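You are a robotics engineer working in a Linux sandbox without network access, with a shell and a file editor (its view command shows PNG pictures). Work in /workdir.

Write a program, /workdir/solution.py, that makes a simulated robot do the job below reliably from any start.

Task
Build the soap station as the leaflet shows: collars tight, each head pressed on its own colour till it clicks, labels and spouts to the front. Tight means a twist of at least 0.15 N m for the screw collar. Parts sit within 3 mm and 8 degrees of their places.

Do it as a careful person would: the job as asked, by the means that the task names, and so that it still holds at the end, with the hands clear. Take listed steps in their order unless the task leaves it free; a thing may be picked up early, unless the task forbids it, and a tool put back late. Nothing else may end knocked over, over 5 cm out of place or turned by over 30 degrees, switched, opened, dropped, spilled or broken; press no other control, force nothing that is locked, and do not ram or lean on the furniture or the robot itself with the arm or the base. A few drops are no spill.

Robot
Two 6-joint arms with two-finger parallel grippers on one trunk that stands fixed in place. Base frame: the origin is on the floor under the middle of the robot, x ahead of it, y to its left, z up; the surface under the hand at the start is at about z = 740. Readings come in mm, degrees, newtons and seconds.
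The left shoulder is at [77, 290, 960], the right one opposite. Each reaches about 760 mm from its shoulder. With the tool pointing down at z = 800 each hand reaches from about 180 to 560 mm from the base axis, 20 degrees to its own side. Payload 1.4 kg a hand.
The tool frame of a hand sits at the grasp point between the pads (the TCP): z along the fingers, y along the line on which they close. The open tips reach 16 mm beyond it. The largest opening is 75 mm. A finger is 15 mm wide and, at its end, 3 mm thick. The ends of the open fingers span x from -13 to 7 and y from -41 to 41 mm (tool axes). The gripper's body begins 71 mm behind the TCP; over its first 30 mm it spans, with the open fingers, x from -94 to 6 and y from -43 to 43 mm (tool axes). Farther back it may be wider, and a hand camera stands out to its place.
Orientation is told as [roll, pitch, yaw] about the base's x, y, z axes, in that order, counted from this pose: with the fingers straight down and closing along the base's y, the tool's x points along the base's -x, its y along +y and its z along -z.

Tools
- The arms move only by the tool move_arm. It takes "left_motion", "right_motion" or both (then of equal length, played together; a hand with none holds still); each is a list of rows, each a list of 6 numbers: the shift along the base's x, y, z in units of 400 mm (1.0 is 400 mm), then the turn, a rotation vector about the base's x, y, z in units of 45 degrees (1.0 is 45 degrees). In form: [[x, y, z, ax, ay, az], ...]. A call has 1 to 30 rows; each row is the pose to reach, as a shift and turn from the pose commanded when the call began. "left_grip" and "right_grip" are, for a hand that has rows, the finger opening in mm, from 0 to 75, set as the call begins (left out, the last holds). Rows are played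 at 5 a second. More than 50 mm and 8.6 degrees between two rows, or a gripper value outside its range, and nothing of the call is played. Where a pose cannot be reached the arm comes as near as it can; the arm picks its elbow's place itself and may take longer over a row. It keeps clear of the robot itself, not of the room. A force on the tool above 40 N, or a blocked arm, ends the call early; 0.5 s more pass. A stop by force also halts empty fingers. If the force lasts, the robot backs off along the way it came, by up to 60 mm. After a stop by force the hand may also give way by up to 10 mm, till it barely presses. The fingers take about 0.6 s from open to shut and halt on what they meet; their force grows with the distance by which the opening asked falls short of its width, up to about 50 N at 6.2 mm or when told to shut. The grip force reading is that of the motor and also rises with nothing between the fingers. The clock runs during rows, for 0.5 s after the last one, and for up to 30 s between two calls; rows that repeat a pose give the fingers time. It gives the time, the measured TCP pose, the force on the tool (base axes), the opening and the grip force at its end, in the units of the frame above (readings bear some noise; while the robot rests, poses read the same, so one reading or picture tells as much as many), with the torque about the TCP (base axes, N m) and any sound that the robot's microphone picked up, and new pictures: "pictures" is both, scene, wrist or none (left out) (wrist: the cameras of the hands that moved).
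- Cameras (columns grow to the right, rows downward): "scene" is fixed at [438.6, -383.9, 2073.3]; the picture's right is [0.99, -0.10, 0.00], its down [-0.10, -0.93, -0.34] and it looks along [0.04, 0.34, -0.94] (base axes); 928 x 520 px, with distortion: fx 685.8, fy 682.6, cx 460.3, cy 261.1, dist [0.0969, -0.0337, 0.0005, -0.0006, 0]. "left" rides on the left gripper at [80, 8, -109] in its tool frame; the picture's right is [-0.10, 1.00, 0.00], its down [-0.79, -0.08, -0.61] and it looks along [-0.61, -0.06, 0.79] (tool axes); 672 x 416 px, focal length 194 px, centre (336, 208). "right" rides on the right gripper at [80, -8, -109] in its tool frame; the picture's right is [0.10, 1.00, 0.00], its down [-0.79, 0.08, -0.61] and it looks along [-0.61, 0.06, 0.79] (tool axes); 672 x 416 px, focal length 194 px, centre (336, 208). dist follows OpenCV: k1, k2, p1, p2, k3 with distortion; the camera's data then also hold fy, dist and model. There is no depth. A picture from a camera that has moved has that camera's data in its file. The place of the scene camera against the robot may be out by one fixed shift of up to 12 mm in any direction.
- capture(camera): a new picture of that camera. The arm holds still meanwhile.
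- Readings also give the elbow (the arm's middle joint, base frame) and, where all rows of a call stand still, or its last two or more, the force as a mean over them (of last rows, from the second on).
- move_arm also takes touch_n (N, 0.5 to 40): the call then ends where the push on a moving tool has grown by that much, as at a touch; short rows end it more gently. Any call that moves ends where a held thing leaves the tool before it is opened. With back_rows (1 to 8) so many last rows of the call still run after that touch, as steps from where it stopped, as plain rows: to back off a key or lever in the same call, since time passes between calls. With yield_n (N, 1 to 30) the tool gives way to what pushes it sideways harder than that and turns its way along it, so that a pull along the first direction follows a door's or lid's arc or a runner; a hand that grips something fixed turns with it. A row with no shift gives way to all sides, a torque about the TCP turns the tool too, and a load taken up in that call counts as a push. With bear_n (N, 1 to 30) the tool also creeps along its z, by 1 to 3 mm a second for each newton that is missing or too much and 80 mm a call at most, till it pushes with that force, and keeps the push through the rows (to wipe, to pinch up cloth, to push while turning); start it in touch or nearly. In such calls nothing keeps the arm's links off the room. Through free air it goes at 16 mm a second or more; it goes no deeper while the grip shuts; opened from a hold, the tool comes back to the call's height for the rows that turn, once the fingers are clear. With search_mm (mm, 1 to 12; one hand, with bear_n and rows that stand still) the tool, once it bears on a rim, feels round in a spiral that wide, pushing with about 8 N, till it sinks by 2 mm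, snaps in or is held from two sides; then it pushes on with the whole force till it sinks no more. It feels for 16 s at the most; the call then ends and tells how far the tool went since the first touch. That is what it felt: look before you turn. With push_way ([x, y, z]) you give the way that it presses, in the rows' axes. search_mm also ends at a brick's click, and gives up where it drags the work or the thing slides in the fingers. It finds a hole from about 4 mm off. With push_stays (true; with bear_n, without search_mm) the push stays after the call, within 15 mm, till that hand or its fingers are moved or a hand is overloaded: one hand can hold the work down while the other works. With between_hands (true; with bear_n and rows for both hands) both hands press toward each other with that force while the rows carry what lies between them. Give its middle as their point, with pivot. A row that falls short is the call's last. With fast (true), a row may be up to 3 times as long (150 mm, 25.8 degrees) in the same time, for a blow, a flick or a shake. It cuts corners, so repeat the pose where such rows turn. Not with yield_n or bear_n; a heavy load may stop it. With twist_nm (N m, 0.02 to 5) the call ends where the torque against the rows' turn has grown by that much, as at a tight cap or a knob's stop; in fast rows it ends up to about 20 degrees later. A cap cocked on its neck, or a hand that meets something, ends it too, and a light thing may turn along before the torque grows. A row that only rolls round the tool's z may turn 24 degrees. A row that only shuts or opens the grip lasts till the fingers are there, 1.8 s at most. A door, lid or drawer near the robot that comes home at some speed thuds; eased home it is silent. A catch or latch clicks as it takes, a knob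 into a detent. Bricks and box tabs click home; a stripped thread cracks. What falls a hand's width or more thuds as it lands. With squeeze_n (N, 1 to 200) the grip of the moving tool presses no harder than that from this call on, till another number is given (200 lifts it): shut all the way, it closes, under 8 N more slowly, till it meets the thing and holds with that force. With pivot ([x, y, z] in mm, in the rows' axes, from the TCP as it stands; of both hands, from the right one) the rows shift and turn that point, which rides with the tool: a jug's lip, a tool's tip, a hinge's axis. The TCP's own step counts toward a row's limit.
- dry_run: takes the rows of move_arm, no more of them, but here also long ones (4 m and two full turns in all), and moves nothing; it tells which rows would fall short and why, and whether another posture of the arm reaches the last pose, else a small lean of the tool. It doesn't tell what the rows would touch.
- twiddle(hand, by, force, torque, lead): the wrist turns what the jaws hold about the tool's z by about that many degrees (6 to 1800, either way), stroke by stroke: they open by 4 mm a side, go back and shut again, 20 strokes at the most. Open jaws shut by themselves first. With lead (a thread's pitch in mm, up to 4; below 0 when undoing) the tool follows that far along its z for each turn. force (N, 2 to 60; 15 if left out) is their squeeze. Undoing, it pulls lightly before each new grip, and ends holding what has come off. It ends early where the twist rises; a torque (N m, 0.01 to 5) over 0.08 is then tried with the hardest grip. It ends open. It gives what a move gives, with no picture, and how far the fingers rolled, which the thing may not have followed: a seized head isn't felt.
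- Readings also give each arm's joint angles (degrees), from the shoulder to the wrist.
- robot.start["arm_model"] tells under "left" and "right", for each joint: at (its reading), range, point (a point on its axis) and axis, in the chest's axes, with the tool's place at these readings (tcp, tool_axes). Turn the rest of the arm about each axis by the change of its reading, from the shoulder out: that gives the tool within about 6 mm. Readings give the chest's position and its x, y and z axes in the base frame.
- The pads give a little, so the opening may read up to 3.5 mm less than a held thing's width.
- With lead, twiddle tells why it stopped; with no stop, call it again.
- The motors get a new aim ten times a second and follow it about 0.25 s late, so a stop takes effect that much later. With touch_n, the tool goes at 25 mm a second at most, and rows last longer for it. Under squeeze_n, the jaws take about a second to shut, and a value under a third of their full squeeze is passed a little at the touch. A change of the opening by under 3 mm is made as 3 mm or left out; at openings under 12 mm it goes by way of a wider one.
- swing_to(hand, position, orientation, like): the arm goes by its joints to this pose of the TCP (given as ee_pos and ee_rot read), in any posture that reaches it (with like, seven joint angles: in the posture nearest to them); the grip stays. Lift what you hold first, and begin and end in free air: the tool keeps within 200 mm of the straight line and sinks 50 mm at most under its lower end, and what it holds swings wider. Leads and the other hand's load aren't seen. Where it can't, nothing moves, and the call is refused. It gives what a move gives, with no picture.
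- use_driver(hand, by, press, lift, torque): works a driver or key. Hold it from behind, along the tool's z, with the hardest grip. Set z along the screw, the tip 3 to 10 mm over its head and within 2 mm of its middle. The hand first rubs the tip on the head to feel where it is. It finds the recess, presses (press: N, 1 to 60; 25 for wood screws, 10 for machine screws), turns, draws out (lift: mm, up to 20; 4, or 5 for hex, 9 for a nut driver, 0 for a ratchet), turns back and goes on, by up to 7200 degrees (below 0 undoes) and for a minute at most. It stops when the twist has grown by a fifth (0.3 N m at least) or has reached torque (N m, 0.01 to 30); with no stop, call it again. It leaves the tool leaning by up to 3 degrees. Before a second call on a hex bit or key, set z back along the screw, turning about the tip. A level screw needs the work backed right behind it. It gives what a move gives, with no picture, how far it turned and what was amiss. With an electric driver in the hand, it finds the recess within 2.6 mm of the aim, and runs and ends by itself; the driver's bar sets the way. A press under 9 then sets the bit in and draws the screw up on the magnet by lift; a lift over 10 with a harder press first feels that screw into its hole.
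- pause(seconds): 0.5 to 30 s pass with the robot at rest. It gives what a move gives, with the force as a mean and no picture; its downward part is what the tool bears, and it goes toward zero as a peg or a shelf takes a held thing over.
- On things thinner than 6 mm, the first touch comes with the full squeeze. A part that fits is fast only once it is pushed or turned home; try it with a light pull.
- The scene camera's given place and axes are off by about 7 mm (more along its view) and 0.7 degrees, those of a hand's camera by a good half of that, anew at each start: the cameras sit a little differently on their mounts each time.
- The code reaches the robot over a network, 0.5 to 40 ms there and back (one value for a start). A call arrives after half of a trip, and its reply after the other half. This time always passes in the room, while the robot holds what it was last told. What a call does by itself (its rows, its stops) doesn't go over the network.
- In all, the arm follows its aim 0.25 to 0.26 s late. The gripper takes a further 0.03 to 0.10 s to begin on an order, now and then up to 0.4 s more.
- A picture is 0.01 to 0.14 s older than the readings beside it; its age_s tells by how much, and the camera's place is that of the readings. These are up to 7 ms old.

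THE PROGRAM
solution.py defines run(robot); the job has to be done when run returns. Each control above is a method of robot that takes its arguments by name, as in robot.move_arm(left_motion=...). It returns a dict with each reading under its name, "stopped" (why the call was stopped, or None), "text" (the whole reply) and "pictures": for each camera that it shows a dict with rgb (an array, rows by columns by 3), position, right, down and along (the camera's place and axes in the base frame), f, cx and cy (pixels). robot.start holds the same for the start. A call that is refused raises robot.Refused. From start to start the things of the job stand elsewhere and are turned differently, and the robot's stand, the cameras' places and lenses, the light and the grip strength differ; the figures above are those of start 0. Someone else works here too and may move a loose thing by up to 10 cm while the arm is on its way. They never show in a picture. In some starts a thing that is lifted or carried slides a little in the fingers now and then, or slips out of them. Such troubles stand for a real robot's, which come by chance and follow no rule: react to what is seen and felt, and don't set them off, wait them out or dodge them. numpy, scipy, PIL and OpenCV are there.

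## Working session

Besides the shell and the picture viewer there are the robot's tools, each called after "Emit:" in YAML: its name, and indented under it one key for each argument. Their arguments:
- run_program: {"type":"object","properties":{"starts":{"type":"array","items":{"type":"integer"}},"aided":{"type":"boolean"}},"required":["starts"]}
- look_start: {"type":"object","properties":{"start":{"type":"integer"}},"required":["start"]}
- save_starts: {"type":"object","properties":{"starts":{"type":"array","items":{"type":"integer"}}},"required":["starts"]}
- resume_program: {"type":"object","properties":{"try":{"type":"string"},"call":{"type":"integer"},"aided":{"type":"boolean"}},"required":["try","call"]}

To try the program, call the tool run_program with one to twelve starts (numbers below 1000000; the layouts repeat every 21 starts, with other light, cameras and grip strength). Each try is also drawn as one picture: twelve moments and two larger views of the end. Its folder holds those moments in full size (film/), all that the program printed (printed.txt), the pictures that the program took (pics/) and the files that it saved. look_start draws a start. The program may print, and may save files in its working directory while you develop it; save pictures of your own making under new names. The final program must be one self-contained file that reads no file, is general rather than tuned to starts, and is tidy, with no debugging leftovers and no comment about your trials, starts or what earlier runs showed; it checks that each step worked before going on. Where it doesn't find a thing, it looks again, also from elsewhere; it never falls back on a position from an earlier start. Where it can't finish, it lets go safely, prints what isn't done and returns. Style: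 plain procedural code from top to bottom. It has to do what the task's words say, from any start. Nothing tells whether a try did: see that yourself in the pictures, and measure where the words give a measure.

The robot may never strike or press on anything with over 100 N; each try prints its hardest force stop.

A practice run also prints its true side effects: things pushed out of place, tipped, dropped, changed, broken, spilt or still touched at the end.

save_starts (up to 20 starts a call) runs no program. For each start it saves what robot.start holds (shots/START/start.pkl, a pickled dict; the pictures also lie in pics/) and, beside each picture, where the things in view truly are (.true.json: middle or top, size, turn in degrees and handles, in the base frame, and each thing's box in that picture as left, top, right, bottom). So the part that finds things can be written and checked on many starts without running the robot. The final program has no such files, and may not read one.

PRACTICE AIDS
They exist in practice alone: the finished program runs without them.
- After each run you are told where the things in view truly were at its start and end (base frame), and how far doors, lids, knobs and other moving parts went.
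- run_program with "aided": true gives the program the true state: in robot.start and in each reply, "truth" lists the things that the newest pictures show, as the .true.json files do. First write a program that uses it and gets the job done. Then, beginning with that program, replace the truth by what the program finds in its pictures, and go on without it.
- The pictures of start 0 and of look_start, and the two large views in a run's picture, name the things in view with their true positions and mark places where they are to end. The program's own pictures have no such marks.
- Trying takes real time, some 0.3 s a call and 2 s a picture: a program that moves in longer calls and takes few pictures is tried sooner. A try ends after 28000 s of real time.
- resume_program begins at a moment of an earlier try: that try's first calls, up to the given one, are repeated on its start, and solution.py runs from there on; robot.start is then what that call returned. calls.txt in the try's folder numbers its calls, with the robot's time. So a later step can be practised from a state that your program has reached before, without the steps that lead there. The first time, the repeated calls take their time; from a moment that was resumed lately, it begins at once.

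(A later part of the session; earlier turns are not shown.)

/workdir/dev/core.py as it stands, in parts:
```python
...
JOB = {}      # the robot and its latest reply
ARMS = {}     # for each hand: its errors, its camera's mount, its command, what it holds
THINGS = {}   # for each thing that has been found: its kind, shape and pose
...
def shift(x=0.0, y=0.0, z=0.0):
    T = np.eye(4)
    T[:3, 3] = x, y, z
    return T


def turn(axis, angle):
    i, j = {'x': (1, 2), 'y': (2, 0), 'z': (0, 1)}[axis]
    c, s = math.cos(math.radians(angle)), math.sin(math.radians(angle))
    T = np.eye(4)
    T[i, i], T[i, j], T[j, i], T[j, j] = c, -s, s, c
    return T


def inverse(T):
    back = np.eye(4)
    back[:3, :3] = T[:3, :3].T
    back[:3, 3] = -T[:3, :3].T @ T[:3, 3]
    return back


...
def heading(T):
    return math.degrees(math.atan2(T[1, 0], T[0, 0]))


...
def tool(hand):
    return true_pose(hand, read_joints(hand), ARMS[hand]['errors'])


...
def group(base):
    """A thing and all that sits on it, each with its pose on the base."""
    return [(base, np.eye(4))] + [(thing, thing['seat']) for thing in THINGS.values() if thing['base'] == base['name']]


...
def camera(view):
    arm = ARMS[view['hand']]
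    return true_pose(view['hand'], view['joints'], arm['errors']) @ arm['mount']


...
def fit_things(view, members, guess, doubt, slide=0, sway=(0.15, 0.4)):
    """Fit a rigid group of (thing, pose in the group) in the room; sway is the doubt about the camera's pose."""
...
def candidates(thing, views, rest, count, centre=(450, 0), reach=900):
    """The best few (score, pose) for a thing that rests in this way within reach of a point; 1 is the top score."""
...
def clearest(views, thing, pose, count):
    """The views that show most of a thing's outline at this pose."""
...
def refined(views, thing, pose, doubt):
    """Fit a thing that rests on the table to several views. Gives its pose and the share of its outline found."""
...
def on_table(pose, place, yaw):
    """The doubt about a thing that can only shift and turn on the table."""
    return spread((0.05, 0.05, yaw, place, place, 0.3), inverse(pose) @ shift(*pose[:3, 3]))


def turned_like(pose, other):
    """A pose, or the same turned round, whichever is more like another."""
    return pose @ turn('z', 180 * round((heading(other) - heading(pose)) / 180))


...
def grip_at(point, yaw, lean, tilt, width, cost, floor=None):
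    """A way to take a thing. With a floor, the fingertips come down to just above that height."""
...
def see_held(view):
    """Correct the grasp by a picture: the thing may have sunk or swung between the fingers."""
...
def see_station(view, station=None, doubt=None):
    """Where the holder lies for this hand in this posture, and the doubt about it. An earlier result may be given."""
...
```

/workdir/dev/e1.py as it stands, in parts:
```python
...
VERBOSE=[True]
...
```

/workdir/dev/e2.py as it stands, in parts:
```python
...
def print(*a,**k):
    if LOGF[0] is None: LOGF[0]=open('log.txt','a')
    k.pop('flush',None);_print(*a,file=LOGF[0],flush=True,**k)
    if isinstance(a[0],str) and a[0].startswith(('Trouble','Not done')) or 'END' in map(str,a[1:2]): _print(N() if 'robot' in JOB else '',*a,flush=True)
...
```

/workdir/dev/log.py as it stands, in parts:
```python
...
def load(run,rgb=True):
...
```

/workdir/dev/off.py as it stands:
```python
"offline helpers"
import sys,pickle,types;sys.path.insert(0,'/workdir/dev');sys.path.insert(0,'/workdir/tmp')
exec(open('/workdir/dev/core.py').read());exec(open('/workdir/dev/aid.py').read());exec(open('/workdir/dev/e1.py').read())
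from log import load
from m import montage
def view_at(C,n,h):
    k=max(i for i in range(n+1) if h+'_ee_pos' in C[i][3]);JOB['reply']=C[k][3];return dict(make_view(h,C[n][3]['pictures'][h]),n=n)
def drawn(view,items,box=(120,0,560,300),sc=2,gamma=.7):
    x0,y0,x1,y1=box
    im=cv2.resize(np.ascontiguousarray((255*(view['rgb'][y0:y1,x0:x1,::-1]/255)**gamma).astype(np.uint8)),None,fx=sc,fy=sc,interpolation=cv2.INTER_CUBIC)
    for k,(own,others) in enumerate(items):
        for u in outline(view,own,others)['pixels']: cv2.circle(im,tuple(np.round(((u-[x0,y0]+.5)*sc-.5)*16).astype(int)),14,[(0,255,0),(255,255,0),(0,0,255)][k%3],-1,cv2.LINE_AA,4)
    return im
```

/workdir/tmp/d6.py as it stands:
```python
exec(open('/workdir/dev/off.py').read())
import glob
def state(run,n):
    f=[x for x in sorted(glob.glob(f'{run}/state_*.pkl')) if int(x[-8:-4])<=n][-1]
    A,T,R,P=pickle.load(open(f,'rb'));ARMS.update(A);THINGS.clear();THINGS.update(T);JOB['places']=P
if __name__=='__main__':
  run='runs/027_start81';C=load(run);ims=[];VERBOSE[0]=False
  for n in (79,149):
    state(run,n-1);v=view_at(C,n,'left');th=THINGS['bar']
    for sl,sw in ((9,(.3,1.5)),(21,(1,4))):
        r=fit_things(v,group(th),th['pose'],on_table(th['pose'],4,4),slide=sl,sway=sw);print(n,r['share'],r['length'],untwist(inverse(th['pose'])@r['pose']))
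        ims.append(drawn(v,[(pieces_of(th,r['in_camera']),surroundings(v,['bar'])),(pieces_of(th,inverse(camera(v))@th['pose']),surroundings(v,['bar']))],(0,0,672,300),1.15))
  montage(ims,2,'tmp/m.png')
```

View /workdir/tmp/m.png

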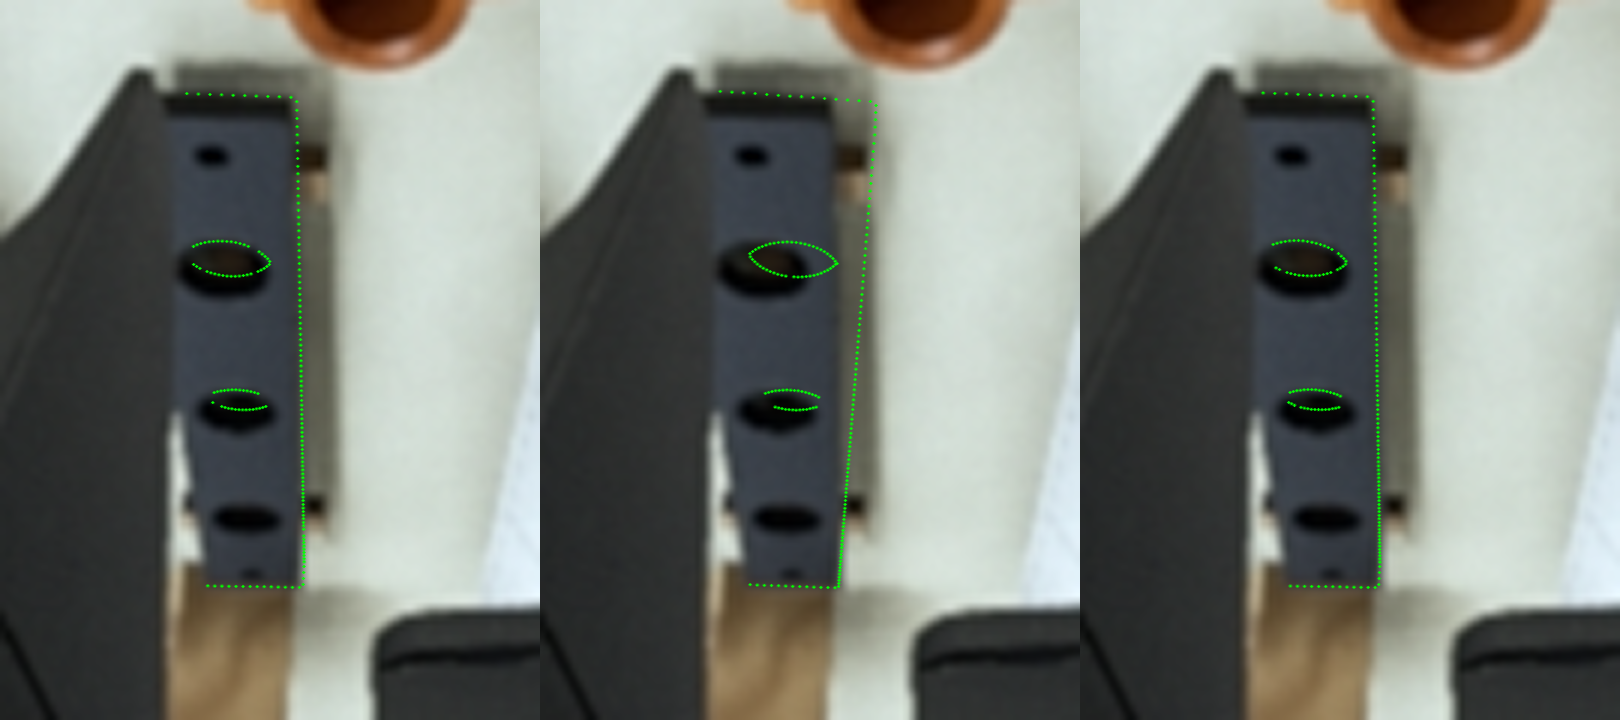

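```bash
cd /workdir && sed -n '121,172p' runs/027_start63/log.txt | cut -c1-150; grep -h -B3 "EST insert" runs/027_start{63,68,77}/log.txt | grep -v "^--" | cut -c1-120 | head -72
```

```text
133 take left bar w42.0 [-23.8 494.9 765.5 -39.6  30.    0. ] in thing [-180.   30.    0.]
    136 TRUE locking bar on holder [-11.7 188.5] foot 12.0 yaw -39 tilt 0
136 take_stock 
    136 fit bar 1 0.46 191 [ 0.1  0.1 -0.1  1.2 -1.3  0.1]
    142 TRUE locking bar on holder [-11.7 188.5] foot 12.0 yaw -39 tilt 0
    142 fit bar 1 0.5 161 [ 0.  -0.  -0.1  0.   0.5  0.3]
    145 TRUE locking bar on holder [-13.9 188.6] foot 51.0 yaw -39 tilt 0
    145 fit bar 1 0.77 139 [ 0.   0.1 -0.  -0.3  0.5  0.1]
145 line_up [-44.5 537.9 854.8  19.6  30.    0.2]
    148 TRUE locking bar on holder [-3.6 40. ] foot 136.0 yaw 0 tilt 1
    148 fit bar 1 0.58 137 [ 0.  -0.1 -0.  -0.   0.1 -0.1]
    148 fit holder 4 0.49 150 [-0.5 -0.9  0.1  1.1  1.3  1.9]
    EST bar [ -1.9  38.2 138.4] 179.9
    150 TRUE locking bar on holder [ -2.1 -37.1] foot 144.0 yaw -1 tilt 1
    150 fit bar 1 0.78 134 [ 0.1  0.1  0.  -0.  -0.   0. ]
    150 fit holder 4 0.47 140 [ 0.1  0.3 -0.8 -0.5 -3.5 -1.6]
    EST bar [  0.1 -37.  145.3] -179.6
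151 lower 
      152 z 156.8 lag [-0.8 -0.2 -4.4] yaw 19 F [-1.1, 1.4, -2.4] Mz 0.02 op 41.6   
      153 z 154.5 lag [-2.   1.3 -3.7] yaw 19 F [5.8, -6.3, -0.2] Mz 0.03 op 41.6   
      154 z 155.2 lag [-0.5  0.6  0. ] yaw 19 F [-3.6, 3.4, -1.3] Mz 0.0 op 41.6   
      155 z 149.5 lag [-0.6  0.3 -2.7] yaw 19 F [4.2, -4.4, -1.3] Mz 0.03 op 41.6   
      156 z 147.3 lag [-0.5  0.7 -1.9] yaw 19 F [4.2, -4.7, 0.1] Mz 0.01 op 41.6   
      157 z 146.0 lag [-0.4  0.3 -0.2] yaw 19 F [1.3, -1.8, 0.8] Mz 0.05 op 41.6   
      158 z 144.5 lag [0.2 0.  2.3] yaw 19 F [-0.5, -0.7, 0.8] Mz 0.08 op 41.6   
      159 z 142.4 lag [ 1.  -0.2  4.2] yaw 19 F [3.4, -4.7, 6.8] Mz 0.08 op 41.6   
      160 z 141.9 lag [ 0.9 -0.1  7.7] yaw 19 F [-5.0, 2.7, 6.9] Mz 0.05 op 41.6   
      161 z 143.4 lag [ 1.3 -1.2  2.5] yaw 19 F [-3.0, 1.9, -0.7] Mz 0.01 op 41.6   
    162 TRUE locking bar on holder [-0.1 -2.2] foot 130.0 yaw -1 tilt 0
    162 fit bar 1 0.68 142 [-0.  -0.8  0.1  0.1 -0.   0.2]
163 line_up [-44.5 537.8 854.7  19.4  30.7   0.3]
    166 TRUE locking bar on holder [-3.2 39.1] foot 135.0 yaw -1 tilt 1
    166 fit bar 1 0.6 135 [-0.1 -0.3 -0.1  0.1  0.1 -0.2]
    166 fit holder 4 0.5 143 [-0.4 -0.8  0.1  1.2  1.5  1.6]
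    EST bar [ -1.8  37.6 138. ] 179.8
    168 TRUE locking bar on holder [ -1.6 -35.7] foot 144.0 yaw 0 tilt 0
    168 fit bar 1 0.77 137 [ 0.1  0.1  0.  -0.1 -0.   0.1]
    168 fit holder 4 0.46 138 [ 0.   0.2 -0.8 -0.5 -3.3 -1.3]
    EST bar [  0.4 -36.1 145. ] -179.4
169 lower 
      170 z 158.5 lag [-0.5  0.  -2.6] yaw 19 F [4.4, -5.2, -1.2] Mz 0.01 op 41.6   
      171 z 156.2 lag [-1.6  0.9 -1.9] yaw 19 F [2.6, -3.4, -0.2] Mz -0.01 op 41.6   
      172 z 154.7 lag [-1.7  1.1 -0.3] yaw 19 F [-1.8, 1.9, -1.1] Mz 0.05 op 41.6   
      173 z 149.6 lag [-0.7  0.3 -2.5] yaw 19 F [5.7, -6.5, -1.2] Mz 0.04 op 41.6   
      174 z 150.0 lag [-0.4 -0.2  0.9] yaw 19 F [0.7, -0.6, -0.1] Mz -0.02 op 41.6   
      175 z 145.1 lag [-0.5  0.2 -1. ] yaw 19 F [1.2, -2.6, 1.0] Mz 0.04 op 41.6   
      176 z 143.2 lag [ 0.5 -0.4  1.1] yaw 19 F [2.7, -2.5, 2.1] Mz -0.01 op 41.6   
      177 z 142.6 lag [ 2.1 -1.8  4.5] yaw 19 F [1.7, -1.5, 6.8] Mz 0.01 op 41.6   
      178 z 143.0 lag [ 2.6 -1.4  1.4] yaw 19 F [-2.9, 1.5, -0.4] Mz 0.02 op 41.6   
    179 TRUE locking bar on holder [ 1.2 -2.7] foot 128.0 yaw -1 tilt 1
    179 fit bar 1 0.72 141 [ 0.1 -0.  -0.   0.  -0.  -0. ]
180 line_up [-44.5 537.8 854.8  19.4  30.9   0.5]
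    269 TRUE pump insert on holder [73.9  1.2] foot 132.0 yaw -52 tilt 1
    269 fit insert 3 1 0.69 113 [-0.2  0.1  0.3 -0.3 -0.   0.1]
    269 fit holder 5 0.69 37 [-0.1 -1.1 -0.5  4.2 -0.3 -0.8]
    EST insert 3 [ 74.6   1.4 228.7] 131.1
    272 TRUE pump insert on holder [76.1 -1.2] foot 80.0 yaw -53 tilt 0
    272 fit insert 3 1 0.64 63 [-1.5  3.1 -0.7 -1.  -0.6 -0.3]
    272 fit holder 5 0.34 154 [-0.5  0.2 -0.4 -2.   0.5 -0.4]
    EST insert 3 [ 78.3  -2.  175.1] 129.8
    306 TRUE pump insert on holder [ 3.  -1.9] foot 134.0 yaw -30 tilt 0
    306 fit insert 2 1 0.77 107 [ 0.9 -0.1 -0.8  0.1 -0.   0.2]
    306 fit holder 6 0.63 66 [ 0.2 -0.   0.2 -0.   1.4  0.1]
    EST insert 2 [  0.7  -2.8 229.5] 149.5
    309 TRUE pump insert on holder [3.2 2.5] foot 79.0 yaw -29 tilt 2
    309 fit insert 2 1 0.75 59 [-2.2  0.6 -0.  -0.2 -0.7 -0.2]
    309 fit holder 6 0.42 271 [ 0.5 -0.5 -0.5  1.1  1.6 -0.8]
    EST insert 2 [  0.9   0.3 175.1] 150.4
    342 TRUE pump insert on holder [-72.9   1.5] foot 139.0 yaw -49 tilt 2
    342 fit insert 1 1 0.7 100 [ 0.3 -0.  -0.7  0.1 -0.2  0.1]
    342 fit holder 7 0.66 82 [ 0.  -0.3 -0.3 -0.2 -0.  -1.1]
    EST insert 1 [-73.5  -0.6 235.3] 130.2
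    345 TRUE pump insert on holder [-73.3   2.4] foot 78.0 yaw -49 tilt 2
    345 fit insert 1 1 0.74 53 [-0.7  0.2 -0.8 -0.  -0.4  0.1]
    345 fit holder 7 0.49 264 [ 0.1  0.2  0.3 -1.3 -0.7  0.5]
    EST insert 1 [-74.3   1.5 174.3] 129.2
    225 TRUE pump insert on holder [75.8 -2.2] foot 139.0 yaw 21 tilt 1
    225 fit insert 2 1 0.41 93 [-0.1  0.  -0.9  0.1 -0.2 -0.4]
    225 fit holder 5 0.47 472 [ 0.3 -0.  -0.  -2.   2.2  1.2]
    EST insert 2 [ 75.9  -1.4 232.2] -160.6
    228 TRUE pump insert on holder [76.9 -1.4] foot 81.0 yaw 21 tilt 1
    228 fit insert 2 1 0.54 57 [ 0.8  0.  -0.7  0.   0.1  2.3]
    228 fit holder 5 0.49 842 [ 0.1  0.2  0.4 -1.2 -1.8 -0.8]
    EST insert 2 [ 76.4  -0.9 178.1] -161.2
    261 TRUE pump insert on holder [-73.2  -0.3] foot 140.0 yaw 22 tilt 2
    261 fit insert 1 1 0.56 116 [ 0.5 -0.1 -0.2  0.1 -0.   0.4]
    261 fit holder 6 0.52 79 [ 1.4  0.5 -0.3 -4.3  4.4 -2.1]
    EST insert 1 [-73.8   0.4 237.1] -159.5
    264 TRUE pump insert on holder [-74.8   2. ] foot 80.0 yaw 21 tilt 0
    264 fit insert 1 1 0.68 61 [ 1.9 -0.3 -0.   0.1  0.4 -0. ]
    264 fit holder 6 0.46 378 [-1.3  0.1  0.6 -0.3 -5.1  1.5]
    EST insert 1 [-74.9   0.2 174.6] -160.5
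    297 TRUE pump insert on holder [ 2.  -0.3] foot 141.0 yaw 21 tilt 1
    297 fit insert 3 1 0.5 99 [-0.  -0.  -0.5  0.  -0.2  0.2]
    297 fit holder 7 0.48 278 [ 0.1  0.4 -0.1 -3.4  2.8 -1.5]
    EST insert 3 [  2.3  -1.6 237. ] -160.8
    300 TRUE pump insert on holder [ 1.  -0.2] foot 80.0 yaw 21 tilt 1
    300 fit insert 3 1 0.63 53 [-1.8  0.2 -0.5 -0.1 -0.6 -0.2]
    300 fit holder 7 0.45 638 [-0.3 -0.3 -0.2  0.7 -2.7  1.3]
    EST insert 3 [  1.2   0.2 174.7] -160.5
    289 TRUE pump insert on holder [75.  1.] foot 140.0 yaw 160 tilt 0
    289 fit insert 1 1 0.54 116 [-0.3  0.4 -0.1  0.2  0.2 -0.3]
    289 fit holder 5 0.6 92 [-0.5 -1.1 -0.8  3.9 -0.4 -2.4]
    EST insert 1 [ 77.1  -0.5 236.2] -19.0
    292 TRUE pump insert on holder [75.  1.] foot 80.0 yaw 160 tilt 1
    292 fit insert 1 1 0.6 64 [-0.6 -1.6  0.2  0.5 -0.2 -0.3]
    292 fit holder 5 0.42 190 [-0.1  0.6 -0.1 -3.3  1.3  2.4]
    EST insert 1 [ 77.2  -1.6 174.4] -19.5
    325 TRUE pump insert on holder [-1.  0.] foot 141.0 yaw 161 tilt 0
    325 fit insert 2 1 0.66 117 [ 0.   0.  -0.4  0.  -0.3  0. ]
    325 fit holder 6 0.48 202 [-1.1 -0.2 -0.4  2.  -1.9  0.2]
    EST insert 2 [ -0.3  -4.2 235.6] -19.7
    328 TRUE pump insert on holder [-2.  2.] foot 82.0 yaw 161 tilt 1
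    328 fit insert 2 1 0.71 66 [-0.7 -0.3 -0.5  0.3 -0.4 -0. ]
    328 fit holder 6 0.4 464 [ 0.6 -0.   0.5  0.7  1.2 -0.6]
    EST insert 2 [ -2.1   1.2 176.6] -20.8
    361 TRUE pump insert on holder [-75.   0.] foot 138.0 yaw 161 tilt 0
    361 fit insert 3 1 0.72 123 [ 0.2  0.1 -0.1  0.   0.   0.2]
    361 fit holder 7 0.55 195 [-1.  -0.6  0.5  2.8 -3.3 -0.2]
    EST insert 3 [-73.8  -2.8 234.2] -20.1
    364 TRUE pump insert on holder [-75.  -1.] foot 80.0 yaw 161 tilt 1
    364 fit insert 3 1 0.77 67 [ 0.1  0.1  0.1 -0.  -0.1  0. ]
    364 fit holder 7 0.48 420 [ 0.5  0.4  0.  -0.8  3.2 -0.4]
    EST insert 3 [-75.3  -1.6 174.8] -20.1
```

```bash
cd /workdir && R=runs/027_start63; python dev/m.py tmp/m.png 2 0.7 $R/ov/148.jpg $R/ov/150.jpg $R/ov/162.jpg $R/ov/269.jpg $R/ov/342.jpg $R/ov/345.jpg
```

```text
(no output)
```

View /workdir/tmp/m.png

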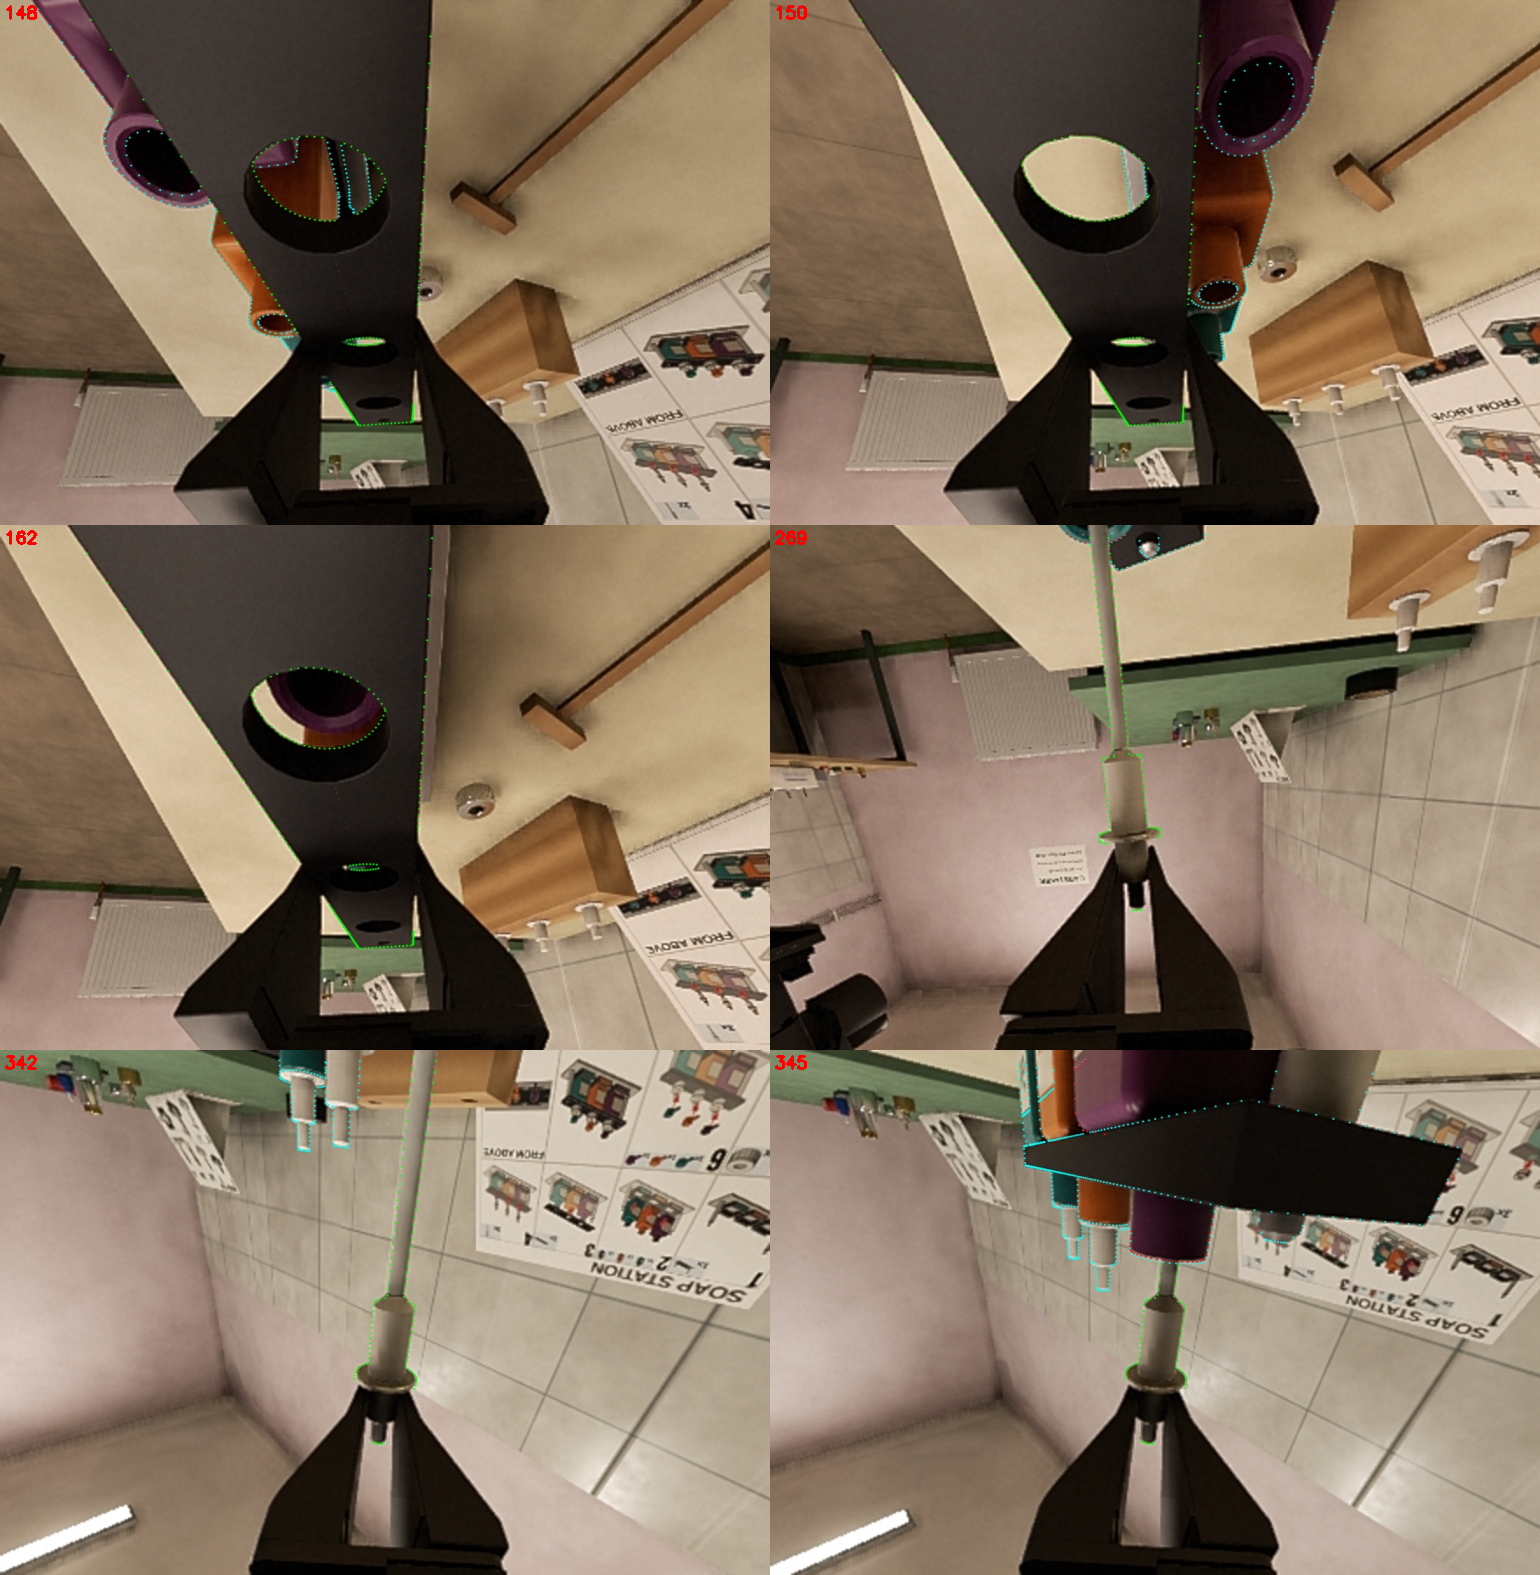

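```bash
cd /workdir && cat > tmp/d9.py <<'E'
exec(open('/workdir/tmp/d6.py').read().split('if __name__')[0])
run='runs/027_start63';C=load(run);VERBOSE[0]=False
state(run,133);H=THINGS['holder'];bar=THINGS['bar'];hand='left';arm=ARMS[hand]
JOB['reply']=C[143][3];arm.update(held='bar',grasp=inverse(bar['pose']@turn('z',0))@tool(hand));bar['hand']=hand
g=grip_at((0,0,0),180,30,0,42,0,-5)['pose'];arm['grasp']=g
def est(v,st): P=inverse(st)@camera(v)@inverse(v['grasp']@arm['mount']);return P[:3,3],round(heading(P),1)
for n in (145,):see_held(view_at(C,n,hand))
for a,b,c in ((148,150,162),(166,168,179),(183,185,197),(201,203,215),(219,221,233)):
    st=d=None
    for n in (a,b):
        v=view_at(C,n,hand);see_held(v);st,d=see_station(v,st,d)
    v=view_at(C,c,hand);see_held(v);out=[est(v,st)]
    for sway in ((.15,.4),(.2,1.2)):
        r=fit_things(v,group(H),st,d,sway=sway);out+=[est(v,r['pose']),round(r['share'],2),round(r['length'])]
    print(c,*out)
print('true: [-0.1 -2.2] [1.2 -2.7] [-0.1 -2.2] [3 -1.9] [1.6 -3.7]')
for run,n0,n1 in (('runs/027_start73',202,250),('runs/027_start81',221,270)):
    C=load(run);state(run,n0);th=THINGS['holder'];print(run,th['pose'] is None,th['last'][:3,3],heading(th['last']))
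    for a in ARMS.values(): a.update(held=None,grasp=None)
    views=[view_at(C,c[0],c[2]['camera']) for c in C[n0:n1] if c[1]=='capture'];print(len(views))
    for V in (views[:4],views):
      for score,g in [(0,th['last'])]+candidates(th,V,shift(),3,centre=th['last'][:2,3],reach=250):
        g=turned_like(g,th['last']);pose,share=refined(clearest(V,th,g,3),th,g,on_table(g,6,12));I=inverse(th['last'])
        print(len(V),round(score,2),round(share,2),(I@g)[:3,3],round(heading(I@g)),(I@pose)[:3,3],round(heading(I@pose)))
E
python tmp/d9.py
```

```text
162 (array([  2.1,  -0.8, 130.5]), 179.8) (array([  1.7,  -2.6, 130.6]), 179.5) 0.34 82 (array([  1.8,  -2.8, 130.5]), 179.5) 0.33 82
179 (array([  3.3,  -0.4, 129.9]), 179.9) (array([  2.7,  -2.5, 129.8]), 179.6) 0.3 79 (array([  2.9,  -2.7, 129.6]), 179.6) 0.31 87
197 (array([  1.3,  -0.6, 129.8]), 179.9) (array([  1.4,  -2.1, 130. ]), 179.7) 0.29 84 (array([  2.3,  -2.5, 129.4]), 179.6) 0.29 80
215 (array([  4.2,  -0.7, 130. ]), 179.8) (array([  3.8,  -2.5, 130.3]), 179.6) 0.34 77 (array([  4. ,  -2.7, 130.2]), 179.6) 0.34 75
233 (array([  2.6,  -2.3, 129.6]), -180.0) (array([  2. ,  -3.6, 130.3]), 179.8) 0.39 103 (array([  1.4,  -3.5, 130.9]), 179.8) 0.41 103
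true: [-0.1 -2.2] [1.2 -2.7] [-0.1 -2.2] [3 -1.9] [1.6 -3.7]
runs/027_start73 True [464.5  63.2 740. ] -88.28466038802074
23
4 0 0.47 [0. 0. 0.] 0 [-0.4  0.   0.1] 0
4 0.16 0.05 [ 23.1 130.9   0. ] 20 [ 35.1 142.7   8.2] 27
4 0.14 0.09 [77.4 73.3  0. ] 88 [76.2 74.7 -0.2] 89
4 0.14 0.47 [-0.8 -0.4  0. ] 0 [-0.4  0.   0.1] 0
23 0 0.49 [0. 0. 0.] 0 [-0.5  0.   0.2] 0
23 0.15 0.49 [-0.8 -0.4  0. ] 0 [-0.5  0.   0.3] 0
23 0.13 0.03 [ 47.4 138.2   0. ] 20 [ 41.8 142.1   1.5] 21
runs/027_start81 True [497.1 102.  740. ] -45.43561238620034
23
4 0 0.45 [0. 0. 0.] 0 [0.  0.9 1.1] 0
4 0.16 0.06 [ 0.5 20.5  0. ] 1 [ 0.  14.8  0.7] 0
4 0.15 0.04 [-56.1  20.1   0. ] 1 [-60.   26.   -3.9] 4
4 0.14 0.04 [-126.8   22.3    0. ] 1 [-115.6   24.6    0.9] -3
23 0 0.45 [0. 0. 0.] 0 [0.  0.9 1.1] 0
23 0.15 0.44 [ 0.6 -2.1  0. ] -3 [ 1.2  0.7 -0.8] 0
```

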